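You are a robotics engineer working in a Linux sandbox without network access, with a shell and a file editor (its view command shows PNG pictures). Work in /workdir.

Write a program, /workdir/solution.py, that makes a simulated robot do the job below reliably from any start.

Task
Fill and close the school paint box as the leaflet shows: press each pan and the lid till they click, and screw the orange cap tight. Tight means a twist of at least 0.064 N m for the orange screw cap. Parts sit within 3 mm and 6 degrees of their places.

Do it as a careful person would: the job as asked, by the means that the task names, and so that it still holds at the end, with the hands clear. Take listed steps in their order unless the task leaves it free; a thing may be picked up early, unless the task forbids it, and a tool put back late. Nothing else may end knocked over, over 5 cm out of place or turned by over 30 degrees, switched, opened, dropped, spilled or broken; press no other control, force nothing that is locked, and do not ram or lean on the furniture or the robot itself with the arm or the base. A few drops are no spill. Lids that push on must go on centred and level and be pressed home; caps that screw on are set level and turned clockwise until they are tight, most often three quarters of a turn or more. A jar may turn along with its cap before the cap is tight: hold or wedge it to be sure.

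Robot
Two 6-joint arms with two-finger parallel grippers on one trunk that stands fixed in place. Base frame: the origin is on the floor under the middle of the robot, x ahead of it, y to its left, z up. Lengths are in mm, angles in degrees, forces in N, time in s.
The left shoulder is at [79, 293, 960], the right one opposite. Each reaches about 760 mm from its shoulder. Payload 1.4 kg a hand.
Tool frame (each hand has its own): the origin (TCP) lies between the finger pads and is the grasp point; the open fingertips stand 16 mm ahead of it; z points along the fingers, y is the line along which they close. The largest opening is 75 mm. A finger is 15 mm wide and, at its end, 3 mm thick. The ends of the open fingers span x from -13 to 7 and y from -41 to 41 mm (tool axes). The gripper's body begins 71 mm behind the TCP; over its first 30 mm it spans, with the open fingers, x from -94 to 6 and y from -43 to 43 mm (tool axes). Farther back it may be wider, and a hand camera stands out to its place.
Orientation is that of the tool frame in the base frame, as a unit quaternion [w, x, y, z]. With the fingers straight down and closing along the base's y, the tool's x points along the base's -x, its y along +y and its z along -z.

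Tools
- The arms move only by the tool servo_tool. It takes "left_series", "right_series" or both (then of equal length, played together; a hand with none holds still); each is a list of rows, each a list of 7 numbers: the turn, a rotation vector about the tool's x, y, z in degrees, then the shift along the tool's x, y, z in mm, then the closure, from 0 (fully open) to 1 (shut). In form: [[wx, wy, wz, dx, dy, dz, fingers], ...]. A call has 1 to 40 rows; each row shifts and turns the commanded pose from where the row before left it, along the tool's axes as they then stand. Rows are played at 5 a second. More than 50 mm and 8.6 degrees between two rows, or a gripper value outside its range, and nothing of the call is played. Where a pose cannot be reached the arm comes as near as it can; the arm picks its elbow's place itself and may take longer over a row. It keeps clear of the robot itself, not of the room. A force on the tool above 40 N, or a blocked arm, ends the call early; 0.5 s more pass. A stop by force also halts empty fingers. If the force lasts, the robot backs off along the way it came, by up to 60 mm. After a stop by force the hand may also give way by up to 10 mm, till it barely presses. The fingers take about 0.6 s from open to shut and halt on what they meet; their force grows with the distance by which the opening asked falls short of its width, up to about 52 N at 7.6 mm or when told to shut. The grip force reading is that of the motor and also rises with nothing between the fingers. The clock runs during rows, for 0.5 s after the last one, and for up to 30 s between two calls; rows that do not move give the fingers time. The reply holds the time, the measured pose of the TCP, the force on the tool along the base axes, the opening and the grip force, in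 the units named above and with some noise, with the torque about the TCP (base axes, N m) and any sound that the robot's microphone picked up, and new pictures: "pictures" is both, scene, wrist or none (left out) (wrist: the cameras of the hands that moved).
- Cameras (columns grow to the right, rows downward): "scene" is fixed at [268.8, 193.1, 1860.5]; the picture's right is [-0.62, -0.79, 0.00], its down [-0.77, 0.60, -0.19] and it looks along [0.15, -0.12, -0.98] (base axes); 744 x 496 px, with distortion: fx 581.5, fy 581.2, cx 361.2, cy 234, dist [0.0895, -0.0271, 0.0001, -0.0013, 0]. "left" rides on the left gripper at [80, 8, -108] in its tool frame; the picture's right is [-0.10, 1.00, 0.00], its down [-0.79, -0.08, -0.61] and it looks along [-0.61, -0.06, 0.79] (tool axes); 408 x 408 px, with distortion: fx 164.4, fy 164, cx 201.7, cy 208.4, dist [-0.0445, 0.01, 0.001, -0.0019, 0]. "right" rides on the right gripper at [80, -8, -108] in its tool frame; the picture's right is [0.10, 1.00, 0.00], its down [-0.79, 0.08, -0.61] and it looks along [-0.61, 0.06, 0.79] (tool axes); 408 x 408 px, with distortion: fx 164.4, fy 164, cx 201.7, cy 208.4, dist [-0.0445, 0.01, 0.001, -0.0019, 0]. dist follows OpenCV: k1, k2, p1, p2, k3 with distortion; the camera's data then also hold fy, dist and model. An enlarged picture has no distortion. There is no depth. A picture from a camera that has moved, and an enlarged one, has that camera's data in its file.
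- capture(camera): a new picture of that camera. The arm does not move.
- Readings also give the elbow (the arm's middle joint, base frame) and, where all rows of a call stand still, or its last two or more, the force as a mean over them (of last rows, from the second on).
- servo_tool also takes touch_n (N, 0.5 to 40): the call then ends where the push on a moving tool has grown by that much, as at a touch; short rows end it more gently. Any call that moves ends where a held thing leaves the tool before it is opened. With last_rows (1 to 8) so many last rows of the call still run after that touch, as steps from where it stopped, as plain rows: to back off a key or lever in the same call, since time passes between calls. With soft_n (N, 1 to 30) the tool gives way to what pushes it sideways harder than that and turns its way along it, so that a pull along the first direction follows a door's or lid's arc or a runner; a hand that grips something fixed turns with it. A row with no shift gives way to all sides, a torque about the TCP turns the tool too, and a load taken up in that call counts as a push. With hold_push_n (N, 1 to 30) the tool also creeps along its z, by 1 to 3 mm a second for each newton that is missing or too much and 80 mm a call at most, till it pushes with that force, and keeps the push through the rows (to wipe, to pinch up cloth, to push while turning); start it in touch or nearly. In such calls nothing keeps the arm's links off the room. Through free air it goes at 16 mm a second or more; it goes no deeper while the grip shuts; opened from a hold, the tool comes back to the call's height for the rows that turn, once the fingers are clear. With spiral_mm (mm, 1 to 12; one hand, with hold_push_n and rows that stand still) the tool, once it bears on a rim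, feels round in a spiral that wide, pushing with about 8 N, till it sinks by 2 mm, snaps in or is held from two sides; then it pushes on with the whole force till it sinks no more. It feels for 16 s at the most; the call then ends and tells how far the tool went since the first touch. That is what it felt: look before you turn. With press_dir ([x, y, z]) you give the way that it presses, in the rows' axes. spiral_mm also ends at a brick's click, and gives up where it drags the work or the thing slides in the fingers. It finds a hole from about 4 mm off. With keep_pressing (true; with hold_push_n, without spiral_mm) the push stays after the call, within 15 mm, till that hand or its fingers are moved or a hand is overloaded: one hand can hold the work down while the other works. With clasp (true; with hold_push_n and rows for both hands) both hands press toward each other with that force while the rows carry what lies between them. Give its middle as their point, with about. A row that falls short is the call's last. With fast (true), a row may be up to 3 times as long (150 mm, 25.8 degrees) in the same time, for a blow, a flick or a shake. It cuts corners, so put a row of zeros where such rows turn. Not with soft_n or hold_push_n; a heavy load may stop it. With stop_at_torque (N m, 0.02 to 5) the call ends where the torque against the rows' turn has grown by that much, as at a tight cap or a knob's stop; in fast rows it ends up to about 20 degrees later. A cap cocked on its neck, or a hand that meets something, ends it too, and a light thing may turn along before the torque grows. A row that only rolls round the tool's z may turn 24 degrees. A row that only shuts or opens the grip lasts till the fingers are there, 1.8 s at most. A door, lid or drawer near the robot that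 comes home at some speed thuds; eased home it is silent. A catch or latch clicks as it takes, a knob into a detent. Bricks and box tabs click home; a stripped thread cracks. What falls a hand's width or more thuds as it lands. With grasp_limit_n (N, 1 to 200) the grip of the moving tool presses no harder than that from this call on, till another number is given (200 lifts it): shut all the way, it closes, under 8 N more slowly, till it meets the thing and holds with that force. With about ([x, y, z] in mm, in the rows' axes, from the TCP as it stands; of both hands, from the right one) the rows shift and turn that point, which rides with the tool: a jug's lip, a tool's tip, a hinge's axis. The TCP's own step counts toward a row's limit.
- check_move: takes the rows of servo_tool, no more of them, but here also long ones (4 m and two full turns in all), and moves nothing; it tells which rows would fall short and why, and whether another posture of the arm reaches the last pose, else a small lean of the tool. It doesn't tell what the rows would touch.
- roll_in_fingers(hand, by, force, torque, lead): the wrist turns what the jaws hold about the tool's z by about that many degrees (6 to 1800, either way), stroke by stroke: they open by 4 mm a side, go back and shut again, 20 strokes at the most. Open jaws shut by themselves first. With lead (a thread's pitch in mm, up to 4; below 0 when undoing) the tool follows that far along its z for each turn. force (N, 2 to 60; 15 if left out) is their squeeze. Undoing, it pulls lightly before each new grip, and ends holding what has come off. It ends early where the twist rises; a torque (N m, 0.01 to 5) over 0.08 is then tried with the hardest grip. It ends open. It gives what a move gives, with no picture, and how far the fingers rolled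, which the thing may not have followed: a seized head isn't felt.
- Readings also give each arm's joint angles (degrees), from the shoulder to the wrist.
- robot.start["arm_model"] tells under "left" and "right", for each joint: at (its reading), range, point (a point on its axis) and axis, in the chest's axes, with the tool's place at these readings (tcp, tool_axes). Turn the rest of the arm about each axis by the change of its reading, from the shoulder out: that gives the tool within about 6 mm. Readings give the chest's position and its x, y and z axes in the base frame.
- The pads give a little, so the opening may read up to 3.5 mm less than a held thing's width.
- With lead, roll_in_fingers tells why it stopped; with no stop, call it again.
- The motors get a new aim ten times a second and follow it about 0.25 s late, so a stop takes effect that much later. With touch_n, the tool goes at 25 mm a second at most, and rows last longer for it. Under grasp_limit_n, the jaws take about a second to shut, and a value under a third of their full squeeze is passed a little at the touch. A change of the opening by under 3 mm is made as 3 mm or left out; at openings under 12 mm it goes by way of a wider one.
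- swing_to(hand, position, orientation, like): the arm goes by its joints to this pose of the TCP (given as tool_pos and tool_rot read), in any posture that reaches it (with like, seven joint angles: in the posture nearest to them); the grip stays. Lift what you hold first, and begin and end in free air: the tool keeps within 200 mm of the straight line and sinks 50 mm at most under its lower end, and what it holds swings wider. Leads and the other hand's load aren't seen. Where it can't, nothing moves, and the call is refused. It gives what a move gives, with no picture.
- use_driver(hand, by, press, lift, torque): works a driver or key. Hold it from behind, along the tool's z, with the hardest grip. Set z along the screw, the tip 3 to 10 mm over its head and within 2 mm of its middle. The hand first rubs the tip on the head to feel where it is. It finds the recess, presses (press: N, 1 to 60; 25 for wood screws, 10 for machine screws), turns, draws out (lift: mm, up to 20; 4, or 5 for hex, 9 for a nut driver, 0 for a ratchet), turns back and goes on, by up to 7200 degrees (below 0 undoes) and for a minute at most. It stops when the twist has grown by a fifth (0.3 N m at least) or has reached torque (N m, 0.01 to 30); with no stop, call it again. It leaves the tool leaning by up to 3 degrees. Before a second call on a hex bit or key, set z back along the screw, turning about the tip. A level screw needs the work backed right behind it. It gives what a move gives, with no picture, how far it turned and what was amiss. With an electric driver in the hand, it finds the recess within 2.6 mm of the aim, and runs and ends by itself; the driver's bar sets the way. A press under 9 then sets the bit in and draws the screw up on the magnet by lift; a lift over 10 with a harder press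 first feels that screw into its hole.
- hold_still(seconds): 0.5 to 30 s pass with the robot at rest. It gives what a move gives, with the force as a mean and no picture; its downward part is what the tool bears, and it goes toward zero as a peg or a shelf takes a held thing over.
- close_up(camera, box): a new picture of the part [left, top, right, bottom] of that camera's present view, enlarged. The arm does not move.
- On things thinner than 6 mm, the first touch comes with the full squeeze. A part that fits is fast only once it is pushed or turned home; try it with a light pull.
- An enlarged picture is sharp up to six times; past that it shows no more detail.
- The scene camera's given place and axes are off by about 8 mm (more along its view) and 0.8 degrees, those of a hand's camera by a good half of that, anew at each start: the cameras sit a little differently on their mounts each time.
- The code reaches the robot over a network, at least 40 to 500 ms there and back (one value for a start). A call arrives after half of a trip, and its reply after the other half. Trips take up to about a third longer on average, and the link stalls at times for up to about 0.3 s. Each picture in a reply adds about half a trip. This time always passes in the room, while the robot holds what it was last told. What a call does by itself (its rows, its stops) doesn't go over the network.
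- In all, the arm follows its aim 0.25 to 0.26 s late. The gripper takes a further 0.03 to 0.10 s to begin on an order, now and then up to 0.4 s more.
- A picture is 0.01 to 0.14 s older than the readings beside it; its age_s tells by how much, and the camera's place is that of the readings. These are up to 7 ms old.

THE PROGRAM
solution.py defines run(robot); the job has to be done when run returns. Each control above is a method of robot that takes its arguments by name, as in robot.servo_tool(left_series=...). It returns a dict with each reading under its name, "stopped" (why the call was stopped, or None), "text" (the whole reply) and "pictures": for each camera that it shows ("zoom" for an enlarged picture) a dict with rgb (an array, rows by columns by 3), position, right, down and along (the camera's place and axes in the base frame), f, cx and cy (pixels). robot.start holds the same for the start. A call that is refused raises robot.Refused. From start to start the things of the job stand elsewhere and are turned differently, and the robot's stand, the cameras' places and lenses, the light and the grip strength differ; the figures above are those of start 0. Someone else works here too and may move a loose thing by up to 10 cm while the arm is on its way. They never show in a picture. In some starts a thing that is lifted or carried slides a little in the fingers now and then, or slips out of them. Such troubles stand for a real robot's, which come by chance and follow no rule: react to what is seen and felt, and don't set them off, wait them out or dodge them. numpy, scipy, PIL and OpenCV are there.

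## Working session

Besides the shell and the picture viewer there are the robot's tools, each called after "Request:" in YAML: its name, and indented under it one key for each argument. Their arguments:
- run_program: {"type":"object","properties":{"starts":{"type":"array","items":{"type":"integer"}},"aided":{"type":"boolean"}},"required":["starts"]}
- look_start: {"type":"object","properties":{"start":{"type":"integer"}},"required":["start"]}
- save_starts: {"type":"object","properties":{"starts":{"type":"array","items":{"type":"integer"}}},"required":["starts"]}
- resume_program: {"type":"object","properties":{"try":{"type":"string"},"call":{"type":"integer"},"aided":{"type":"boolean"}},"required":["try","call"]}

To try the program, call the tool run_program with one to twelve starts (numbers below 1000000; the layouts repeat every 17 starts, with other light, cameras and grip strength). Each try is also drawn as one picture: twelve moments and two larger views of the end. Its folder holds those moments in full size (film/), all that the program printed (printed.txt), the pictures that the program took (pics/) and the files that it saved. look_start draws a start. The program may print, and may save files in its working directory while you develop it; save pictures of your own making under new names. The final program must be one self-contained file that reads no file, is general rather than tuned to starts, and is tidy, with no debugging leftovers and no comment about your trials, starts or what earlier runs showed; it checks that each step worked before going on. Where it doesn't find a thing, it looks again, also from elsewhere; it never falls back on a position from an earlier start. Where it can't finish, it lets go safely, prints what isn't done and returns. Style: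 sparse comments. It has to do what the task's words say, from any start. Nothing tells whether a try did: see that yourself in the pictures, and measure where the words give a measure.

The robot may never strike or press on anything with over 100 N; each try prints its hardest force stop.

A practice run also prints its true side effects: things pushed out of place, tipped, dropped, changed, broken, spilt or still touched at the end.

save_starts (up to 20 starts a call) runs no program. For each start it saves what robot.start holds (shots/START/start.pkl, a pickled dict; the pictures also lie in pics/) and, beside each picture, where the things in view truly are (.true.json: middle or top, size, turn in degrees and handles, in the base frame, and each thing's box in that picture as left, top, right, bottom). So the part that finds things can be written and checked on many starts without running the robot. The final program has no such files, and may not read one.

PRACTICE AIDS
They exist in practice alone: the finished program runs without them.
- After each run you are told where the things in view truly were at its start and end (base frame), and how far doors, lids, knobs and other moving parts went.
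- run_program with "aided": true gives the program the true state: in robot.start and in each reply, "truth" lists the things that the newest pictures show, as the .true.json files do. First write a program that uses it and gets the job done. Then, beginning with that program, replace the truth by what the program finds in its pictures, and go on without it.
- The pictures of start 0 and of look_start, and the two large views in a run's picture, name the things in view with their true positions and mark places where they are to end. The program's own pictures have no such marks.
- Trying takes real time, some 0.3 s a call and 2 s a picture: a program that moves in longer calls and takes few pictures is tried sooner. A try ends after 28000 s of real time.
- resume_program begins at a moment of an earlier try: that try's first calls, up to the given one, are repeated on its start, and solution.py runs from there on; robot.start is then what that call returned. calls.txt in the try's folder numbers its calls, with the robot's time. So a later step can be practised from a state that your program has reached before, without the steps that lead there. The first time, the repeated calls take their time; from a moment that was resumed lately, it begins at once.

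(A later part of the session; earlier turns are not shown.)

Request:
run_program:
  starts: [272,260,170,277,278,279,280,281,282,284,285,288]
  aided: true

```text
start 272: the program ran to its end; ended at 1962 s after 1550 calls; force stops 0; side effects: none; picture: runs/045_start272/film.png
truly, at the start (base frame, mm): paint brush middle [501.0, 370.0, 764.0], turned -90.0 degrees; yellow dabber middle [498.0, 531.0, 753.0], turned 6.0 degrees; green eraser middle [430.0, 461.0, 759.0], turned 41.0 degrees; square water well middle [433.0, 316.0, 764.0], turned 68.0 degrees; white paint pan middle [392.0, -104.0, 747.0], turned 85.0 degrees; yellow paint pan middle [427.0, -224.0, 759.0], turned -144.0 degrees; orange paint pan middle [610.0, -287.0, 759.0], turned 130.0 degrees; red paint pan middle [669.0, -146.0, 759.0], turned -32.0 degrees; pink paint pan middle [513.0, -235.0, 759.0], turned -23.0 degrees; purple paint pan middle [559.0, -308.0, 759.0], turned 111.0 degrees; blue paint pan middle [392.0, -311.0, 747.0], turned -42.0 degrees; teal paint pan middle [678.0, -258.0, 759.0], turned 148.0 degrees; green paint pan middle [524.0, -110.0, 759.0], turned 35.0 degrees; brown paint pan middle [608.0, -107.0, 759.0], turned 25.0 degrees; grey paint pan middle [393.0, -156.0, 751.0], turned 162.0 degrees; black paint pan middle [575.0, -202.0, 759.0], turned 94.0 degrees
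truly, at the end (base frame, mm): paint brush middle [524.0, 119.0, 768.0], turned -90.0 degrees; yellow dabber middle [567.0, 4.0, 765.0], turned 90.0 degrees; green eraser middle [526.0, 3.0, 763.0], turned 89.0 degrees; square water well middle [615.0, 3.0, 768.0], turned -1.0 degrees; white paint pan middle [619.0, 187.0, 764.0], turned -90.0 degrees; yellow paint pan middle [619.0, 159.0, 764.0], turned -90.0 degrees; orange paint pan middle [619.0, 131.0, 764.0], turned 90.0 degrees; red paint pan middle [619.0, 103.0, 764.0], turned -90.0 degrees; pink paint pan middle [619.0, 75.0, 764.0], turned 90.0 degrees; purple paint pan middle [619.0, 47.0, 764.0], turned 91.0 degrees; blue paint pan middle [563.0, 187.0, 764.0], turned -90.0 degrees; teal paint pan middle [563.0, 159.0, 764.0], turned -90.0 degrees; green paint pan middle [563.0, 131.0, 764.0], turned 89.0 degrees; brown paint pan middle [563.0, 103.0, 764.0], turned 90.0 degrees; grey paint pan middle [563.0, 75.0, 764.0], turned 90.0 degrees; black paint pan middle [563.0, 47.0, 764.0], turned 90.0 degrees
[220] SETBACK white pan the part is not where it was take transfer advance
[261] SETBACK white pan the part is not where it was take transfer advance
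[608]  poke red pan
[1087] SETBACK grey pan something is in the way transfer advance persist
[1094] SETBACK grey pan something is in the way transfer advance persist
[1101] SETBACK grey pan something is in the way transfer advance persist
[1110] SETBACK grey pan something is in the way transfer advance persist
[1117] SETBACK grey pan something is in the way transfer advance persist
done 18 cpu 87 clicks 13 mem [214, 209]

start 260: the program ran to its end; ended at 1602 s after 1160 calls; force stops 0; side effects: none; picture: runs/045_start260/film.png
truly, at the start (base frame, mm): paint brush middle [350.0, 370.0, 764.0], turned -90.0 degrees; yellow dabber middle [294.0, 227.0, 761.0], turned -33.0 degrees; green eraser middle [307.0, 153.0, 759.0], turned 25.0 degrees; square water well middle [251.0, 290.0, 758.0], turned -1.0 degrees; white paint pan middle [238.0, -143.0, 747.0], turned -42.0 degrees; yellow paint pan middle [363.0, -236.0, 759.0], turned 21.0 degrees; orange paint pan middle [497.0, -99.0, 759.0], turned 52.0 degrees; red paint pan middle [410.0, -95.0, 759.0], turned -90.0 degrees; pink paint pan middle [434.0, -223.0, 759.0], turned 150.0 degrees; purple paint pan middle [500.0, -163.0, 759.0], turned -28.0 degrees; blue paint pan middle [237.0, -200.0, 747.0], turned 154.0 degrees; teal paint pan middle [341.0, -323.0, 759.0], turned -96.0 degrees; green paint pan middle [284.0, -184.0, 759.0], turned -88.0 degrees; brown paint pan middle [241.0, -255.0, 747.0], turned 65.0 degrees; grey paint pan middle [306.0, -251.0, 759.0], turned -147.0 degrees; black paint pan middle [402.0, -290.0, 759.0], turned -115.0 degrees
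truly, at the end (base frame, mm): paint brush middle [374.0, 116.0, 768.0], turned -91.0 degrees; yellow dabber middle [417.0, 3.0, 765.0], turned -90.0 degrees; green eraser middle [374.0, 2.0, 763.0], turned 89.0 degrees; square water well middle [465.0, 2.0, 768.0], turned 88.0 degrees; white paint pan middle [469.0, 186.0, 764.0], turned -90.0 degrees; yellow paint pan middle [469.0, 158.0, 764.0], turned -90.0 degrees; orange paint pan middle [468.0, 130.0, 764.0], turned 90.0 degrees; red paint pan middle [468.0, 102.0, 764.0], turned -90.0 degrees; pink paint pan middle [468.0, 74.0, 764.0], turned -90.0 degrees; purple paint pan middle [468.0, 46.0, 764.0], turned 89.0 degrees; blue paint pan middle [413.0, 186.0, 764.0], turned -90.0 degrees; teal paint pan middle [413.0, 158.0, 764.0], turned -91.0 degrees; green paint pan middle [412.0, 130.0, 764.0], turned -90.0 degrees; brown paint pan middle [412.0, 102.0, 764.0], turned 90.0 degrees; grey paint pan middle [412.0, 74.0, 764.0], turned -90.0 degrees; black paint pan middle [412.0, 46.0, 764.0], turned -91.0 degrees
[1468] TEST DROP 0.35 [  9.8 183.2  80.6]
[1472] SETBACK lid test drop insert transfer advance
done 18 cpu 66 clicks 13 mem [206, 197]

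start 170: the program ran to its end; ended at 2178 s after 1552 calls; force stops 1, the hardest at 40 N; side effects: none; picture: runs/045_start170/film.png
truly, at the start (base frame, mm): paint brush middle [500.0, 370.0, 764.0], turned -90.0 degrees; yellow dabber middle [498.0, 531.0, 753.0], turned 6.0 degrees; green eraser middle [430.0, 461.0, 759.0], turned 41.0 degrees; square water well middle [433.0, 316.0, 764.0], turned 68.0 degrees; white paint pan middle [392.0, -104.0, 747.0], turned 85.0 degrees; yellow paint pan middle [427.0, -224.0, 759.0], turned -144.0 degrees; orange paint pan middle [610.0, -287.0, 759.0], turned 130.0 degrees; red paint pan middle [669.0, -146.0, 759.0], turned -32.0 degrees; pink paint pan middle [513.0, -235.0, 759.0], turned -23.0 degrees; purple paint pan middle [559.0, -308.0, 759.0], turned 111.0 degrees; blue paint pan middle [392.0, -311.0, 747.0], turned -42.0 degrees; teal paint pan middle [678.0, -258.0, 759.0], turned 148.0 degrees; green paint pan middle [524.0, -110.0, 759.0], turned 35.0 degrees; brown paint pan middle [608.0, -107.0, 759.0], turned 25.0 degrees; grey paint pan middle [393.0, -156.0, 751.0], turned 162.0 degrees; black paint pan middle [575.0, -202.0, 759.0], turned 94.0 degrees
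truly, at the end (base frame, mm): paint brush middle [522.0, 117.0, 768.0], turned -90.0 degrees; yellow dabber middle [565.0, 3.0, 765.0], turned 90.0 degrees; green eraser middle [525.0, 2.0, 763.0], turned 89.0 degrees; square water well middle [614.0, 3.0, 768.0], turned -1.0 degrees; white paint pan middle [618.0, 186.0, 764.0], turned 89.0 degrees; yellow paint pan middle [618.0, 158.0, 764.0], turned -90.0 degrees; orange paint pan middle [618.0, 130.0, 764.0], turned 89.0 degrees; red paint pan middle [618.0, 102.0, 764.0], turned -90.0 degrees; pink paint pan middle [618.0, 74.0, 764.0], turned -91.0 degrees; purple paint pan middle [618.0, 46.0, 764.0], turned 90.0 degrees; blue paint pan middle [562.0, 187.0, 764.0], turned -90.0 degrees; teal paint pan middle [562.0, 159.0, 764.0], turned -90.0 degrees; green paint pan middle [562.0, 131.0, 764.0], turned 90.0 degrees; brown paint pan middle [562.0, 103.0, 764.0], turned -90.0 degrees; grey paint pan middle [562.0, 75.0, 764.0], turned -90.0 degrees; black paint pan middle [562.0, 47.0, 764.0], turned 89.0 degrees
[718]   !! right ['follow', 'dip', 'feel_in'] ['stops so far: 2, the hardest at 40 N', 'stopped in row 4 (righ
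[718] SETBACK purple pan stopped in row 4 (right hand): the force on the tool passed  follow dip feel_in
[965]  poke teal pan
[2035] TEST DROP 0.5 [  6.5 140.2  82.1]
[2039] SETBACK lid test drop insert transfer advance
done 18 cpu 83 clicks 13 mem [213, 213]

start 277: the program ran to its end; ended at 2092 s after 1276 calls; force stops 0; side effects: none; picture: runs/045_start277/film.png
truly, at the start (base frame, mm): paint brush middle [350.0, 370.0, 764.0], turned -90.0 degrees; yellow dabber middle [294.0, 227.0, 761.0], turned -33.0 degrees; green eraser middle [307.0, 153.0, 759.0], turned 25.0 degrees; square water well middle [251.0, 290.0, 758.0], turned -1.0 degrees; white paint pan middle [238.0, -143.0, 747.0], turned -42.0 degrees; yellow paint pan middle [363.0, -236.0, 759.0], turned 21.0 degrees; orange paint pan middle [497.0, -99.0, 759.0], turned 52.0 degrees; red paint pan middle [410.0, -95.0, 759.0], turned -90.0 degrees; pink paint pan middle [434.0, -223.0, 759.0], turned 150.0 degrees; purple paint pan middle [500.0, -163.0, 759.0], turned -28.0 degrees; blue paint pan middle [237.0, -200.0, 747.0], turned 154.0 degrees; teal paint pan middle [341.0, -323.0, 759.0], turned -96.0 degrees; green paint pan middle [284.0, -184.0, 759.0], turned -88.0 degrees; brown paint pan middle [241.0, -255.0, 747.0], turned 65.0 degrees; grey paint pan middle [306.0, -251.0, 759.0], turned -147.0 degrees; black paint pan middle [402.0, -290.0, 759.0], turned -115.0 degrees
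truly, at the end (base frame, mm): paint brush middle [374.0, 119.0, 768.0], turned -90.0 degrees; yellow dabber middle [418.0, 3.0, 765.0], turned -90.0 degrees; green eraser middle [375.0, 3.0, 763.0], turned -90.0 degrees; square water well middle [465.0, 3.0, 768.0], turned 178.0 degrees; white paint pan middle [469.0, 187.0, 764.0], turned -90.0 degrees; yellow paint pan middle [469.0, 159.0, 764.0], turned -90.0 degrees; orange paint pan middle [469.0, 131.0, 764.0], turned 89.0 degrees; red paint pan middle [468.0, 103.0, 764.0], turned -90.0 degrees; pink paint pan middle [468.0, 75.0, 764.0], turned -90.0 degrees; purple paint pan middle [468.0, 47.0, 764.0], turned 90.0 degrees; blue paint pan middle [413.0, 187.0, 764.0], turned -90.0 degrees; teal paint pan middle [413.0, 159.0, 764.0], turned -91.0 degrees; green paint pan middle [413.0, 131.0, 764.0], turned -90.0 degrees; brown paint pan middle [412.0, 103.0, 764.0], turned 89.0 degrees; grey paint pan middle [412.0, 75.0, 764.0], turned -90.0 degrees; black paint pan middle [412.0, 47.0, 764.0], turned -90.0 degrees
Stopped: not found: lid. Not done: lid
[483]  poke orange pan
[1715]  stayed cap False False
[1830] TEST DROP 0.65 [ 6.  97.9 86.2]
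[1835] SETBACK cap test drop insert transfer advance
done 17 cpu 90 clicks 12 mem [227, 190]

start 278: the program ran to its end; ended at 2249 s after 1636 calls; force stops 1, the hardest at 40 N; side effects: none; picture: runs/045_start278/film.png
truly, at the start (base frame, mm): paint brush middle [501.0, 370.0, 764.0], turned -90.0 degrees; yellow dabber middle [426.0, 514.0, 758.0], turned -58.0 degrees; green eraser middle [460.0, 225.0, 759.0], turned -103.0 degrees; square water well middle [461.0, 372.0, 764.0], turned -107.0 degrees; white paint pan middle [525.0, -292.0, 759.0], turned 57.0 degrees; yellow paint pan middle [466.0, -299.0, 759.0], turned 92.0 degrees; orange paint pan middle [649.0, -241.0, 759.0], turned 117.0 degrees; red paint pan middle [586.0, -86.0, 759.0], turned 155.0 degrees; pink paint pan middle [523.0, -150.0, 759.0], turned -6.0 degrees; purple paint pan middle [572.0, -218.0, 759.0], turned 55.0 degrees; blue paint pan middle [579.0, -138.0, 759.0], turned -99.0 degrees; teal paint pan middle [422.0, -235.0, 759.0], turned -62.0 degrees; green paint pan middle [482.0, -96.0, 759.0], turned 47.0 degrees; brown paint pan middle [662.0, -102.0, 759.0], turned -69.0 degrees; grey paint pan middle [650.0, -166.0, 759.0], turned 69.0 degrees; black paint pan middle [424.0, -157.0, 759.0], turned -116.0 degrees
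truly, at the end (base frame, mm): paint brush middle [523.0, 118.0, 768.0], turned -90.0 degrees; yellow dabber middle [566.0, 3.0, 765.0], turned -89.0 degrees; green eraser middle [524.0, 3.0, 763.0], turned -90.0 degrees; square water well middle [615.0, 3.0, 768.0], turned 178.0 degrees; white paint pan middle [618.0, 187.0, 764.0], turned 90.0 degrees; yellow paint pan middle [618.0, 159.0, 764.0], turned 90.0 degrees; orange paint pan middle [618.0, 131.0, 764.0], turned -90.0 degrees; red paint pan middle [618.0, 103.0, 764.0], turned 90.0 degrees; pink paint pan middle [618.0, 75.0, 764.0], turned -90.0 degrees; purple paint pan middle [618.0, 47.0, 764.0], turned 90.0 degrees; blue paint pan middle [562.0, 187.0, 764.0], turned 90.0 degrees; teal paint pan middle [562.0, 159.0, 764.0], turned 90.0 degrees; green paint pan middle [562.0, 131.0, 764.0], turned 90.0 degrees; brown paint pan middle [562.0, 103.0, 764.0], turned -90.0 degrees; grey paint pan middle [562.0, 75.0, 764.0], turned 90.0 degrees; black paint pan middle [562.0, 47.0, 764.0], turned -90.0 degrees
[438]   !! left ['follow', 'let_go', 'release'] ['stops so far: 1, the hardest at 40 N', 'stopped in row 2 (le
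[452] SETBACK orange pan the part is not where it was take transfer advance
[2108] TEST DROP 0.65 [ 5.3 98.4 84.3]
[2112] SETBACK lid test drop insert transfer advance
done 18 cpu 88 clicks 13 mem [217, 208]

start 279: the program ran to its end; ended at 2012 s after 1641 calls; force stops 0; side effects: none; picture: runs/045_start279/film.png
truly, at the start (base frame, mm): paint brush middle [451.0, 370.0, 764.0], turned -90.0 degrees; yellow dabber middle [532.0, 274.0, 761.0], turned -117.0 degrees; green eraser middle [391.0, 500.0, 759.0], turned -128.0 degrees; square water well middle [350.0, 266.0, 758.0], turned -166.0 degrees; white paint pan middle [397.0, -348.0, 751.0], turned 41.0 degrees; yellow paint pan middle [462.0, -272.0, 759.0], turned 178.0 degrees; orange paint pan middle [388.0, -120.0, 759.0], turned 100.0 degrees; red paint pan middle [546.0, -108.0, 759.0], turned 151.0 degrees; pink paint pan middle [483.0, -214.0, 759.0], turned -147.0 degrees; purple paint pan middle [594.0, -209.0, 759.0], turned -84.0 degrees; blue paint pan middle [466.0, -125.0, 759.0], turned -108.0 degrees; teal paint pan middle [564.0, -255.0, 759.0], turned -122.0 degrees; green paint pan middle [542.0, -200.0, 759.0], turned 62.0 degrees; brown paint pan middle [510.0, -308.0, 759.0], turned 109.0 degrees; grey paint pan middle [374.0, -210.0, 759.0], turned 47.0 degrees; black paint pan middle [340.0, -264.0, 747.0], turned 33.0 degrees
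truly, at the end (base frame, mm): paint brush middle [474.0, 117.0, 768.0], turned -90.0 degrees; yellow dabber middle [518.0, 1.0, 765.0], turned -90.0 degrees; green eraser middle [475.0, 2.0, 763.0], turned -91.0 degrees; square water well middle [566.0, 2.0, 768.0], turned 88.0 degrees; white paint pan middle [569.0, 186.0, 764.0], turned -89.0 degrees; yellow paint pan middle [569.0, 158.0, 764.0], turned -90.0 degrees; orange paint pan middle [569.0, 130.0, 764.0], turned 90.0 degrees; red paint pan middle [569.0, 102.0, 764.0], turned -90.0 degrees; pink paint pan middle [569.0, 74.0, 764.0], turned -91.0 degrees; purple paint pan middle [569.0, 46.0, 764.0], turned -90.0 degrees; blue paint pan middle [513.0, 186.0, 764.0], turned 90.0 degrees; teal paint pan middle [513.0, 158.0, 764.0], turned -90.0 degrees; green paint pan middle [513.0, 130.0, 764.0], turned -90.0 degrees; brown paint pan middle [513.0, 102.0, 764.0], turned -90.0 degrees; grey paint pan middle [513.0, 74.0, 764.0], turned 90.0 degrees; black paint pan middle [513.0, 46.0, 764.0], turned 90.0 degrees
[625]   !! right ['follow', 'let_go', 'release'] ['heard: pop', 'stops so far: 2']
[626]   !! right ['grip', 'let_go', 'release'] ["right hand out of reach, approached as far as the arm can: ro
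[630]  poke pink pan
[735]   !! left ['follow', 'let_go', 'release'] ['heard: pop', 'stops so far: 2']
[740]  poke purple pan
[768]  inserted blue pan False [ -45.9 -310.    -4.1   -0.     0.3  -17.8]
[1807] TEST DROP 0.8 [-11.5  71.8  80.9]
[1813] SETBACK lid test drop insert transfer advance
done 18 cpu 88 clicks 13 mem [206, 203]

start 280: the program ran to its end; ended at 2151 s after 1518 calls; force stops 0; side effects: none; picture: runs/045_start280/film.png
truly, at the start (base frame, mm): paint brush middle [451.0, 320.0, 764.0], turned -90.0 degrees; yellow dabber middle [404.0, 464.0, 758.0], turned 65.0 degrees; green eraser middle [377.0, 237.0, 759.0], turned 113.0 degrees; square water well middle [407.0, 88.0, 764.0], turned -151.0 degrees; white paint pan middle [536.0, -346.0, 759.0], turned -45.0 degrees; yellow paint pan middle [355.0, -261.0, 747.0], turned 165.0 degrees; orange paint pan middle [598.0, -243.0, 759.0], turned -90.0 degrees; red paint pan middle [510.0, -145.0, 759.0], turned -90.0 degrees; pink paint pan middle [623.0, -335.0, 759.0], turned -7.0 degrees; purple paint pan middle [528.0, -220.0, 759.0], turned 85.0 degrees; blue paint pan middle [432.0, -246.0, 759.0], turned 150.0 degrees; teal paint pan middle [557.0, -266.0, 759.0], turned -180.0 degrees; green paint pan middle [343.0, -201.0, 747.0], turned 95.0 degrees; brown paint pan middle [608.0, -179.0, 759.0], turned 31.0 degrees; grey paint pan middle [351.0, -346.0, 747.0], turned -21.0 degrees; black paint pan middle [410.0, -162.0, 759.0], turned 128.0 degrees
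truly, at the end (base frame, mm): paint brush middle [473.0, 67.0, 768.0], turned -89.0 degrees; yellow dabber middle [517.0, -48.0, 765.0], turned -89.0 degrees; green eraser middle [475.0, -48.0, 763.0], turned 90.0 degrees; square water well middle [565.0, -48.0, 768.0], turned 178.0 degrees; white paint pan middle [569.0, 136.0, 764.0], turned 90.0 degrees; yellow paint pan middle [569.0, 108.0, 764.0], turned 90.0 degrees; orange paint pan middle [569.0, 80.0, 764.0], turned -90.0 degrees; red paint pan middle [568.0, 52.0, 764.0], turned -90.0 degrees; pink paint pan middle [568.0, 24.0, 764.0], turned 90.0 degrees; purple paint pan middle [569.0, -4.0, 764.0], turned 91.0 degrees; blue paint pan middle [513.0, 136.0, 764.0], turned 90.0 degrees; teal paint pan middle [513.0, 108.0, 764.0], turned -90.0 degrees; green paint pan middle [513.0, 80.0, 764.0], turned 90.0 degrees; brown paint pan middle [512.0, 52.0, 764.0], turned 90.0 degrees; grey paint pan middle [512.0, 24.0, 764.0], turned 90.0 degrees; black paint pan middle [512.0, -4.0, 764.0], turned -90.0 degrees
[295] SETBACK white pan the part is not where it was take transfer advance
[1347] SETBACK water well the part may not be in its place transfer advance persist
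[1681]   !! right ['grip', 'turn_cap', 'tighten'] ['stopped in row 1 (right hand): the held thing left the too
[2018] TEST DROP 0.8 [-8.7 66.4 85.7]
[2023] SETBACK lid test drop insert transfer advance
done 18 cpu 93 clicks 13 mem [211, 205]

start 281: the program ran to its end; ended at 1949 s after 1484 calls; force stops 0; side effects: none; picture: runs/045_start281/film.png
truly, at the start (base frame, mm): paint brush middle [451.0, 270.0, 764.0], turned -90.0 degrees; yellow dabber middle [384.0, 391.0, 761.0], turned -119.0 degrees; green eraser middle [580.0, 157.0, 759.0], turned 76.0 degrees; square water well middle [381.0, 289.0, 764.0], turned 21.0 degrees; white paint pan middle [518.0, -421.0, 759.0], turned 11.0 degrees; yellow paint pan middle [352.0, -188.0, 747.0], turned -33.0 degrees; orange paint pan middle [607.0, -272.0, 759.0], turned -134.0 degrees; red paint pan middle [351.0, -415.0, 747.0], turned 17.0 degrees; pink paint pan middle [573.0, -350.0, 759.0], turned -114.0 degrees; purple paint pan middle [446.0, -216.0, 759.0], turned 89.0 degrees; blue paint pan middle [437.0, -326.0, 759.0], turned -180.0 degrees; teal paint pan middle [521.0, -370.0, 759.0], turned 6.0 degrees; green paint pan middle [547.0, -254.0, 759.0], turned 17.0 degrees; brown paint pan middle [625.0, -196.0, 759.0], turned -5.0 degrees; grey paint pan middle [498.0, -265.0, 759.0], turned -91.0 degrees; black paint pan middle [338.0, -330.0, 747.0], turned -35.0 degrees
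truly, at the end (base frame, mm): paint brush middle [473.0, 19.0, 768.0], turned -90.0 degrees; yellow dabber middle [516.0, -97.0, 765.0], turned 90.0 degrees; green eraser middle [474.0, -98.0, 763.0], turned 90.0 degrees; square water well middle [564.0, -98.0, 768.0], turned 88.0 degrees; white paint pan middle [568.0, 86.0, 764.0], turned -90.0 degrees; yellow paint pan middle [568.0, 58.0, 764.0], turned -90.0 degrees; orange paint pan middle [568.0, 30.0, 764.0], turned -90.0 degrees; red paint pan middle [568.0, 2.0, 764.0], turned 90.0 degrees; pink paint pan middle [568.0, -26.0, 764.0], turned -90.0 degrees; purple paint pan middle [568.0, -54.0, 764.0], turned -90.0 degrees; blue paint pan middle [512.0, 87.0, 764.0], turned -90.0 degrees; teal paint pan middle [512.0, 59.0, 764.0], turned 90.0 degrees; green paint pan middle [512.0, 31.0, 764.0], turned 90.0 degrees; brown paint pan middle [512.0, 3.0, 764.0], turned 90.0 degrees; grey paint pan middle [512.0, -25.0, 764.0], turned -90.0 degrees; black paint pan middle [512.0, -53.0, 764.0], turned 89.0 degrees
[984]  inserted water well False [-150.8  102.5   -3.     0.5    0.1 -135.9]
[1536] SETBACK dabber the part may not be in its place transfer advance persist
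[1572]   !! right ['follow', 'settle', 'insert'] ['right hand out of reach, approached as far as the arm can: 
[1577] SETBACK dabber the part is far off its place line_up insert transfer
[1716]  inserted dabber False [  0.4  -2.8   2.2   0.1  13.8 178.5]
[1813] TEST DROP 0.35 [ -8.7 218.3  78.2]
[1818] SETBACK lid test drop insert transfer advance
done 18 cpu 93 clicks 13 mem [215, 214]

start 282: the program ran to its end; ended at 1642 s after 1325 calls; force stops 0; side effects: none; picture: runs/045_start282/film.png
truly, at the start (base frame, mm): paint brush middle [450.0, 420.0, 764.0], turned -90.0 degrees; yellow dabber middle [362.0, 543.0, 758.0], turned 168.0 degrees; green eraser middle [365.0, 409.0, 758.0], turned 151.0 degrees; square water well middle [388.0, 119.0, 764.0], turned -129.0 degrees; white paint pan middle [498.0, -270.0, 759.0], turned 94.0 degrees; yellow paint pan middle [559.0, -135.0, 759.0], turned -111.0 degrees; orange paint pan middle [631.0, -55.0, 759.0], turned 60.0 degrees; red paint pan middle [347.0, -156.0, 747.0], turned 95.0 degrees; pink paint pan middle [590.0, -260.0, 759.0], turned 93.0 degrees; purple paint pan middle [602.0, -177.0, 759.0], turned 91.0 degrees; blue paint pan middle [348.0, -35.0, 747.0], turned -131.0 degrees; teal paint pan middle [556.0, -190.0, 759.0], turned 17.0 degrees; green paint pan middle [458.0, -39.0, 759.0], turned -41.0 degrees; brown paint pan middle [528.0, -60.0, 759.0], turned 54.0 degrees; grey paint pan middle [477.0, -196.0, 759.0], turned 57.0 degrees; black paint pan middle [371.0, -218.0, 759.0], turned 151.0 degrees
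truly, at the end (base frame, mm): paint brush middle [473.0, 168.0, 768.0], turned -90.0 degrees; yellow dabber middle [517.0, 53.0, 765.0], turned 90.0 degrees; green eraser middle [476.0, 52.0, 763.0], turned 90.0 degrees; square water well middle [565.0, 53.0, 768.0], turned 90.0 degrees; white paint pan middle [568.0, 236.0, 764.0], turned 90.0 degrees; yellow paint pan middle [568.0, 208.0, 764.0], turned 90.0 degrees; orange paint pan middle [568.0, 180.0, 764.0], turned -90.0 degrees; red paint pan middle [568.0, 152.0, 764.0], turned 90.0 degrees; pink paint pan middle [568.0, 124.0, 764.0], turned -90.0 degrees; purple paint pan middle [568.0, 96.0, 764.0], turned 90.0 degrees; blue paint pan middle [512.0, 236.0, 764.0], turned -90.0 degrees; teal paint pan middle [512.0, 208.0, 764.0], turned 90.0 degrees; green paint pan middle [512.0, 180.0, 764.0], turned -90.0 degrees; brown paint pan middle [512.0, 152.0, 764.0], turned 90.0 degrees; grey paint pan middle [512.0, 124.0, 764.0], turned 90.0 degrees; black paint pan middle [512.0, 96.0, 764.0], turned 90.0 degrees
[1544] TEST DROP 0.9 [ 0.2 38.9 88.2]
[1548] SETBACK lid test drop insert transfer advance
done 18 cpu 73 clicks 13 mem [206, 199]

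start 284: the program ran to its end; ended at 2557 s after 1603 calls; force stops 0; side effects: none; picture: runs/045_start284/film.png
truly, at the start (base frame, mm): paint brush middle [500.0, 370.0, 764.0], turned -90.0 degrees; yellow dabber middle [483.0, 525.0, 755.0], turned 109.0 degrees; green eraser middle [449.0, 440.0, 759.0], turned 68.0 degrees; square water well middle [353.0, 21.0, 757.0], turned -25.0 degrees; white paint pan middle [651.0, -183.0, 759.0], turned 86.0 degrees; yellow paint pan middle [387.0, -288.0, 747.0], turned -123.0 degrees; orange paint pan middle [458.0, -85.0, 759.0], turned 105.0 degrees; red paint pan middle [390.0, -91.0, 747.0], turned 0.0 degrees; pink paint pan middle [498.0, -230.0, 759.0], turned -38.0 degrees; purple paint pan middle [557.0, -180.0, 759.0], turned -153.0 degrees; blue paint pan middle [533.0, -115.0, 759.0], turned 4.0 degrees; teal paint pan middle [594.0, -293.0, 759.0], turned -26.0 degrees; green paint pan middle [431.0, -226.0, 759.0], turned 180.0 degrees; brown paint pan middle [622.0, -114.0, 759.0], turned -123.0 degrees; grey paint pan middle [482.0, -171.0, 759.0], turned 29.0 degrees; black paint pan middle [664.0, -282.0, 759.0], turned -31.0 degrees
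truly, at the end (base frame, mm): paint brush middle [523.0, 118.0, 768.0], turned -89.0 degrees; yellow dabber middle [567.0, 4.0, 765.0], turned 90.0 degrees; green eraser middle [525.0, 2.0, 763.0], turned 90.0 degrees; square water well middle [616.0, 3.0, 768.0], turned -92.0 degrees; white paint pan middle [619.0, 187.0, 764.0], turned 90.0 degrees; yellow paint pan middle [619.0, 159.0, 764.0], turned 89.0 degrees; orange paint pan middle [618.0, 131.0, 764.0], turned 90.0 degrees; red paint pan middle [619.0, 103.0, 764.0], turned 90.0 degrees; pink paint pan middle [619.0, 75.0, 764.0], turned 90.0 degrees; purple paint pan middle [619.0, 47.0, 764.0], turned 90.0 degrees; blue paint pan middle [563.0, 187.0, 764.0], turned 90.0 degrees; teal paint pan middle [563.0, 159.0, 764.0], turned 90.0 degrees; green paint pan middle [563.0, 131.0, 764.0], turned -90.0 degrees; brown paint pan middle [563.0, 103.0, 764.0], turned 90.0 degrees; grey paint pan middle [563.0, 75.0, 764.0], turned 90.0 degrees; black paint pan middle [563.0, 47.0, 764.0], turned 90.0 degrees
[390] SETBACK yellow pan the part is not where it was take transfer advance
[574]   !! left ['follow', 'let_go', 'release'] ['heard: pop']
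[1344]   !! left ['follow', 'let_go', 'release'] ['heard: pop', 'stops so far: 1']
[1349]  poke grey pan
[2316]  inserted dabber False [ -82.   522.6   -8.4   11.1  -29.7 -159.6]
[2436] TEST DROP 0.5 [  4.  185.5  81. ]
[2441] SETBACK lid test drop insert transfer advance
done 18 cpu 82 clicks 13 mem [207, 201]

start 285: the program ran to its end; ended at 1808 s after 1176 calls; force stops 0; side effects: none; picture: runs/045_start285/film.png
truly, at the start (base frame, mm): paint brush middle [451.0, 220.0, 764.0], turned -90.0 degrees; yellow dabber middle [372.0, 340.0, 761.0], turned 51.0 degrees; green eraser middle [378.0, 155.0, 759.0], turned 143.0 degrees; square water well middle [641.0, 42.0, 764.0], turned -110.0 degrees; white paint pan middle [384.0, -327.0, 759.0], turned -155.0 degrees; yellow paint pan middle [342.0, -251.0, 747.0], turned -60.0 degrees; orange paint pan middle [598.0, -277.0, 759.0], turned -150.0 degrees; red paint pan middle [501.0, -456.0, 759.0], turned -155.0 degrees; pink paint pan middle [589.0, -486.0, 755.0], turned 12.0 degrees; purple paint pan middle [350.0, -452.0, 747.0], turned -87.0 degrees; blue paint pan middle [545.0, -377.0, 759.0], turned 18.0 degrees; teal paint pan middle [597.0, -342.0, 759.0], turned -130.0 degrees; green paint pan middle [584.0, -433.0, 759.0], turned -55.0 degrees; brown paint pan middle [451.0, -238.0, 759.0], turned -137.0 degrees; grey paint pan middle [379.0, -382.0, 759.0], turned 179.0 degrees; black paint pan middle [484.0, -371.0, 759.0], turned -172.0 degrees
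truly, at the end (base frame, mm): paint brush middle [474.0, -32.0, 768.0], turned -90.0 degrees; yellow dabber middle [518.0, -147.0, 765.0], turned 90.0 degrees; green eraser middle [476.0, -147.0, 763.0], turned 90.0 degrees; square water well middle [566.0, -148.0, 768.0], turned 88.0 degrees; white paint pan middle [569.0, 36.0, 764.0], turned -90.0 degrees; yellow paint pan middle [569.0, 8.0, 764.0], turned -89.0 degrees; orange paint pan middle [569.0, -20.0, 764.0], turned -89.0 degrees; red paint pan middle [569.0, -48.0, 764.0], turned -90.0 degrees; pink paint pan middle [569.0, -76.0, 764.0], turned 90.0 degrees; purple paint pan middle [569.0, -104.0, 764.0], turned -90.0 degrees; blue paint pan middle [513.0, 36.0, 764.0], turned 90.0 degrees; teal paint pan middle [513.0, 8.0, 764.0], turned -90.0 degrees; green paint pan middle [513.0, -20.0, 764.0], turned 90.0 degrees; brown paint pan middle [513.0, -48.0, 764.0], turned -90.0 degrees; grey paint pan middle [513.0, -76.0, 764.0], turned -90.0 degrees; black paint pan middle [513.0, -104.0, 764.0], turned -90.0 degrees
[764] SETBACK teal pan the part is not where it was take transfer advance
[1679] TEST DROP 0.35 [  7.9 186.5  77.5]
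[1685] SETBACK lid test drop insert transfer advance
done 18 cpu 65 clicks 13 mem [205, 194]

start 288: the program ran to its end; ended at 2166 s after 1570 calls; force stops 0; side effects: none; picture: runs/045_start288/film.png
truly, at the start (base frame, mm): paint brush middle [400.0, 370.0, 764.0], turned -90.0 degrees; yellow dabber middle [304.0, 462.0, 756.0], turned 26.0 degrees; green eraser middle [350.0, 523.0, 754.0], turned 110.0 degrees; square water well middle [361.0, 328.0, 764.0], turned 13.0 degrees; white paint pan middle [423.0, -240.0, 759.0], turned -155.0 degrees; yellow paint pan middle [578.0, -270.0, 759.0], turned 11.0 degrees; orange paint pan middle [465.0, -89.0, 759.0], turned -38.0 degrees; red paint pan middle [338.0, -86.0, 759.0], turned -59.0 degrees; pink paint pan middle [477.0, -237.0, 759.0], turned -26.0 degrees; purple paint pan middle [401.0, -100.0, 759.0], turned 129.0 degrees; blue paint pan middle [294.0, -299.0, 747.0], turned 43.0 degrees; teal paint pan middle [530.0, -298.0, 759.0], turned 86.0 degrees; green paint pan middle [577.0, -331.0, 757.0], turned 158.0 degrees; brown paint pan middle [515.0, -108.0, 759.0], turned -145.0 degrees; grey paint pan middle [381.0, -318.0, 759.0], turned -69.0 degrees; black paint pan middle [323.0, -246.0, 759.0], turned -31.0 degrees
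truly, at the end (base frame, mm): paint brush middle [423.0, 116.0, 775.0], turned -90.0 degrees; yellow dabber middle [467.0, 2.0, 765.0], turned -90.0 degrees; green eraser middle [424.0, 3.0, 763.0], turned -91.0 degrees; square water well middle [514.0, 2.0, 768.0], turned 88.0 degrees; white paint pan middle [519.0, 186.0, 764.0], turned 90.0 degrees; yellow paint pan middle [518.0, 158.0, 764.0], turned -90.0 degrees; orange paint pan middle [518.0, 130.0, 764.0], turned 90.0 degrees; red paint pan middle [518.0, 102.0, 764.0], turned -90.0 degrees; pink paint pan middle [518.0, 74.0, 764.0], turned -90.0 degrees; purple paint pan middle [518.0, 46.0, 764.0], turned 90.0 degrees; blue paint pan middle [463.0, 187.0, 764.0], turned 90.0 degrees; teal paint pan middle [462.0, 159.0, 764.0], turned 90.0 degrees; green paint pan middle [462.0, 131.0, 764.0], turned -91.0 degrees; brown paint pan middle [462.0, 103.0, 764.0], turned -90.0 degrees; grey paint pan middle [462.0, 75.0, 764.0], turned 89.0 degrees; black paint pan middle [462.0, 47.0, 764.0], turned 89.0 degrees
Stopped: not found: lid. Not done: lid
[443] SETBACK orange pan the part is not where it was take transfer advance
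[1953] TEST DROP 0.65 [ 5.6 98.6 84.7]
[1959] SETBACK lid test drop insert transfer advance
done 17 cpu 87 clicks 12 mem [236, 202]
```

```bash
cd /workdir && ls runs | tail -15 && grep -n "fit_long" runs/045_start277/trace.txt | head -40 && tail -30 runs/045_start277/trace.txt | cut -c1-220
```

```text
044_start274
044_start275
044_start276
045_start170
045_start260
045_start272
045_start277
045_start278
045_start279
045_start280
045_start281
045_start282
045_start284
045_start285
045_start288
20:[128|35]   fit_long brush [-75.2 261.6  14. ] (0.83, array([-74.9, 278.8,  12.7]), 90)
21:[137|37]   fit_long lid [ 41.7 284.1  45. ] (0.54, array([ 42. , 282.7,  19.4]), 0)
687:[1913|433]   fit_long lid [-81.1   6.5  45. ] (0.36, array([ 1.3, 96.7, 35.1]), 7)
688:[1923|435]   fit_long lid [-81.3  79.5  45. ] (0.41, array([ 7.3, 96.8, 27.6]), 4)
698:[1994|459]   fit_long lid [12. 96. 45.] (0.42, array([ 6.8, 96.7, 25.6]), 4)
701:[2007|463]   fit_long lid [ 12.4 101.   45. ] (0.41, array([ 6.8, 96.6, 25.6]), 4)
702:[2018|465]   fit_long lid [-93.7  68.4  45. ] (0.43, array([ 6.3, 97. , 28.7]), 5)
713:[2085|488]   fit_long lid [ 18.8 -66.5  45. ] (0.16, array([-77.4,  -6.4,  39.4]), 4)
[1881|424]    box l True 0.66 611 [ 0.4  0.3 -0.3  0.  -0.1 -0. ]
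[1890|426]    box r True 0.92 307 [-0.3  0.8  0.7  0.2  0.  -0.1]
[1894|428]    box r True 0.86 280 [-0.2  0.6  0.4  0.1  0.  -0.1]
[1913|433]   fit_long lid [-81.1   6.5  45. ] (0.36, array([ 1.3, 96.7, 35.1]), 7)
[1923|435]   fit_long lid [-81.3  79.5  45. ] (0.41, array([ 7.3, 96.8, 27.6]), 4)
[1923|435]  scan 14 ['lid']
[1940|440]    box l True 0.65 522 [-0.2  0.6  0.4  0.   0.  -0.1]
[1944|442]    box l True 0.62 578 [ 1.4  0.9 -0.4  0.3 -0.   0. ]
[1950|444]    box l True 0.6 505 [-0.4 -0.1  0.5  0.   0.1 -0.1]
[1954|446]    box l True 0.62 577 [-0.   1.   0.3  0.1  0.4  0. ]
[1964|448]    box r True 0.91 235 [-0.3  0.6  0.8  0.1  0.1 -0.1]
[1968|450]    box r True 0.85 409 [ 1.2 -0.8  0.1  0.   0.  -0.2]
[1989|456]    box l True 0.67 468 [ 0.1 -0.9 -0.2 -0.1 -0.1 -0.1]
[1994|458]    box l True 0.6 413 [ 0.2 -0.   0.9 -0.1  0.2 -0.2]
[1994|459]   fit_long lid [12. 96. 45.] (0.42, array([ 6.8, 96.7, 25.6]), 4)
[2001|460]    box l True 0.69 427 [ 1.1  0.5  0.2  0.  -0.1  0. ]
[2007|462]    box l True 0.62 416 [ 0.3 -0.4  1.   0.  -0.  -0.2]
[2007|463]   fit_long lid [ 12.4 101.   45. ] (0.41, array([ 6.8, 96.6, 25.6]), 4)
[2018|465]   fit_long lid [-93.7  68.4  45. ] (0.43, array([ 6.3, 97. , 28.7]), 5)
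[2018|465]  scan 12 ['lid']
[2030|468]    box l True 0.7 290 [ 0.1 -0.2  0.5 -0.   0.  -0.1]
[2034|470]    box l True 0.68 567 [ 1.1  0.1 -0.9 -0.   0.1 -0. ]
[2038|472]    box l True 0.68 596 [-0.6 -0.7 -0.4  0.4  0.  -0.2]
[2042|474]    box l True 0.65 668 [-0.5 -0.9 -0.3  0.3  0.1 -0.3]
[2052|476]    box r True 0.78 631 [-0.3  0.1  1.4 -0.4 -0.2 -0.3]
[2056|478]    box r True 0.81 316 [ 1.9 -0.6  0.2  0.1 -0.1 -0.2]
[2063|481]    box r True 0.86 219 [ 2.4 -1.2  0.3  0.2 -0.  -0.3]
[2078|485]    box l True 0.68 464 [ 0.1  0.3  0.3  0.3 -0.  -0.1]
[2085|487]    box l True 0.73 488 [ 0.6  1.2  0.2 -0.5 -0.3  0.1]
[2085|488]   fit_long lid [ 18.8 -66.5  45. ] (0.16, array([-77.4,  -6.4,  39.4]), 4)
```

```bash
cd /workdir && cat src/46_spot.py
```

```text
def enclosed_spots(view, middle, reach, cell=1.25):
    """Points near the middle that edges surround as they would a small part, each with a score up to 1."""
    points = grid(middle[:2] - reach, middle[:2] + reach, 5, cell)
    rgb, seen = top_view(view, points)
    seen = ndimage.binary_erosion(seen, iterations=4)
    if not seen.any():
        return []
    slopes = np.gradient(cv2.GaussianBlur(np.log(rgb + 12), (0, 0), 0.8), axis=(0, 1))
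    whole = np.sqrt((slopes[0] ** 2 + slopes[1] ** 2).sum(-1)) + 1e-9
    floor, sides = max(4 * np.quantile(whole[seen], 0.4), 0.025), []
    for angle in np.arange(16) * np.pi / 8:
        way = np.array([np.cos(angle), np.sin(angle)])
        across = norm(way[0] * slopes[0] + way[1] * slopes[1])
        clear = (across ** 2 / (across ** 2 + floor ** 2) * (across / whole) ** 2 * seen).astype(np.float32)
        ray = np.zeros((41, 41), np.uint8)
        ray[tuple((20 + np.outer(np.arange(5, 24) / cell, way)).round().astype(int).T)] = 1
        sides.append(cv2.dilate(clear, ray, borderValue=0))
    score = cv2.GaussianBlur(np.sort(sides, 0)[:6].mean(0), (0, 0), 4 / cell)
    peaks = (score == ndimage.maximum_filter(score, 25)) & (score > 0.12)
    return list(zip(score[peaks], points[peaks]))


# For the two long parts: the colour channel, length and likely heights of their streak, and their poses in its frame.
Streak = collections.namedtuple("Streak", "channel length heights poses")
STREAKS = {BRUSH: Streak(0, 115, (14,), [pose(rot(Y, way * np.pi / 2), (21 * way, 0, -2)) for way in (1, -1)]),
           LID: Streak(2, 65, (45, 58, 71), [pose(rot(Z, np.pi / 2) @ rot(X, lean * DEG)) @ pose(None, -28 * Z)
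                                             for lean in (0, -3.5, 3.5, -7, 7)])}


def streaks(view, middle, reach, shape, on_box):
    """Slender patches in the brush's red or the blue of the lid's handle: how far off their length is, and their poses.

    The box is blue too, but paler than the handle where it is seen through the lid.
    """
    channel, expected, heights, _ = STREAKS[shape]
    points = grid(middle[:2] - reach, middle[:2] + reach, heights[0], 1.0)
    rgb, seen = top_view(view, points)
    if not seen.any():
        return []
    rgb = rgb / np.median(rgb[seen] / rgb[seen].mean(-1, keepdims=True), 0)
    rival = rgb[..., 1:].max(-1) if channel == 0 else rgb[..., 0]
    beside = (abs(view.on_plane(view.pixels(points)[0], 5)[..., :2]) > BOX_HALF + 6).any(-1) | (channel == 0)
    strong = (rgb[..., channel] > np.where(beside, 1.5, 1.85) * rival + 4) & (beside | on_box)
    strong &= seen & ((points[..., 0] < 140) | (abs(points[..., 1]) > 280))
    labels, count = ndimage.label(ndimage.binary_opening(strong, iterations=2))
    found = []
    for k in range(1, count + 1):
        spots = points[labels == k]
        spread, axes = np.linalg.eigh(np.cov(spots[:, :2].T))
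        width, length = np.sqrt(12 * spread)
        if max(2.4 * width, 45) < length < 1.6 * expected and width < 28:
            found.append((abs(length - expected), pose(rot(Z, np.arctan2(axes[1, 1], axes[0, 1])), spots.mean(0))))
    return sorted(found, key=lambda streak: streak[0])


def fit_long(shape, views, point, on_box):
    _, _, heights, poses = STREAKS[shape]
    places = [pose(place[:3, :3], view.on_plane(view.pixels(place[:3, 3])[0], height)) for view in views
              for _, place in streaks(view, point, 110, shape, on_box)[:2] for height in heights[:1 + 2 * on_box]]
    fits = [Fit(shape.edges, views, place @ way, sigmas(8, 4), (10, 8, 6, 4, 3, 2, 1.2), slack=1.5)
            for place in places for way in poses]
    return max(fits, key=lambda fit: fit.merit, default=None)


def cake_line(view, place):
    """How deep the dark line is that a cake on this pan's top would draw inside the rim, as a share of the brightness."""
    depths = []
    for out, along in ((X, Y), (-X, Y), (Y, X), (-Y, X)):
        points = 6 * Z + np.linspace(-0.7, 0.7, 40)[:, None] * along * PAN.half + out * PAN.half
        rgb, seen = top_view(view, apply(place, points + np.arange(-4.5, 0.1, 0.15)[:, None, None] * out))
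        if seen.all():
            level = rgb.mean((1, 2))
            brim = np.minimum(np.maximum.accumulate(level), np.maximum.accumulate(level[::-1])[::-1])
            depths.append((brim - level).max() / level.max())
    return max(depths, default=0.0)


HUES = {DABBER: (1.0, 0.82, 0.2), ERASER: (0.22, 0.62, 0.4), CAP: (1.0, 0.45, 0.18)}
PAINTS = {"white": (0.89, 0.88, 0.89), "yellow": (0.9, 0.73, 0.2), "orange": (0.86, 0.43, 0.2),
          "red": (0.72, 0.21, 0.21), "pink": (0.91, 0.53, 0.68), "purple": (0.43, 0.26, 0.59),
          "blue": (0.19, 0.32, 0.67), "teal": (0.14, 0.53, 0.57), "green": (0.24, 0.54, 0.26),
          "brown": (0.41, 0.28, 0.21), "grey": (0.52, 0.53, 0.57), "black": (0.22, 0.22, 0.24)}


def paint_distance(a, b):
    """How unlike two colours are. Brightness counts for little, as a shadow may lie on one of them."""
    a, b = np.maximum(a, 0.01), np.maximum(b, 0.01)
    return np.hypot(norm(a / a.sum() - b / b.sum()), 0.2 * np.log(a.sum() / b.sum()))


def shows_hue(view, point, hue):
    rgb, seen = top_view(view, grid(point[:2] - 15, point[:2] + 15, point[2], 1.0))
    rgb = rgb[seen] / surroundings(view, point)
    chroma = rgb / (rgb.sum(-1, keepdims=True) + 1e-3) - 1 / 3
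    return np.sum((norm(chroma) > 0.08) & (unit(chroma) @ unit(hue - np.mean(hue)) > 0.95)) > 60


def paint_seen(view, place):
    """The colour of a pan's cake, with its white rim as 1, or None if the view does not show it."""
    colour = face_colour(view, place, PAN)
    rim, seen = top_view(view, apply(place, Edges.rectangle(6 * Z, (21, 31), 0, 1.0).points)[None])
    if colour is None or seen.mean() < 0.5:
        return None
    grey = surroundings(view, place[:3, 3])
    return colour / grey * grey.mean() / np.quantile(rim[seen].mean(-1), 0.87)


def identify(views, point):
    """The small part that lies at the point, as its shape and fit, or None."""
    patches, fits = [Patch(view, point) for view in views], {}
    for reach, shape in itertools.product((9, 18), SKETCHES):
        if shape not in HUES or any(shows_hue(view, point, HUES[shape]) for view in views):
            fit = search(shape, views, patches, reach)
            fits[shape] = max(fit, fits.get(shape, fit), key=lambda f: f.merit)
        found = max(fits, key=lambda s: fits[s].merit)
        if fits[found].share > (0.65 if shape is CAP else 0.85):
            break
    fit = fits[found]
    if fit.share < 0.6 and fit.merit < 33:
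        return None
    if found in (PAN, CAP) and is_flipped(found, views, fit):
        fit = Fit(found.edges, views, fit.pose @ pose(rot(X, np.pi)), sigmas(5, 10), (2.5, 1.5, 1, 0.7),
                  slack=1.5, shifts=fit.shifts)
    return found, fit


def above_table(shape, place, views):
    """Draws a pose that reaches into the table back along the line of sight, where it is least sure."""
    sight = unit(place[:3, 3] - np.mean([view.eye for view in views], 0))
    depth = TABLE - 1 - apply(place, np.concatenate(shape.hulls))[:, 2].min()
    return moved(place, sight * max(depth, 0) / sight[2])


def face_colour(view, place, shape):
    """The colour in the middle of a part's top, or None if the view does not show it."""
    top = apply(place, grid(-0.5 * shape.half, 0.5 * shape.half, shape.half[2], 1.0))
    rgb, seen = top_view(view, top)
    if seen.mean() > 0.5 and unit(view.eye - place[:3, 3]) @ place[:3, 2] > 0.3:
        return np.median(rgb[seen], 0)
    return None


def is_flipped(shape, views, fit):
    """Whether top and bottom are mistaken for each other: a pan's top has its cake, and a cap is dark inside."""
    votes = []
    for (k, view), side in itertools.product(enumerate(views), (1, -1)):
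        place = fit.seen_by(view, k) @ pose(rot(X, (side < 0) * np.pi))
        colour = face_colour(view, place, shape)
        if colour is None:
            continue
        around = surroundings(view, place[:3, 3])
        if shape is CAP:
            votes.append(side if colour[0] > 0.45 * around[0] else -side)
        elif np.ptp(colour / around) > 0.25 * (colour / around).max():
            votes.append(3 * side)
        else:
            votes.append(side * np.clip(cake_line(view, place) / 0.02 - 1, -1, 3))
    return sum(votes) < 0 if votes else shape is CAP and fit.pose[2, 2] < 0


def surroundings(view, point):
    """The colour of the grey ground around a part."""
    ring = rot(Z, np.arange(60) * 6 * DEG) @ X * np.array([24, 28, 32])[:, None, None]
    rgb, seen = top_view(view, ring + point)
    return np.median(rgb[seen], 0) + 1 if seen.any() else np.full(3, 128.0)
```

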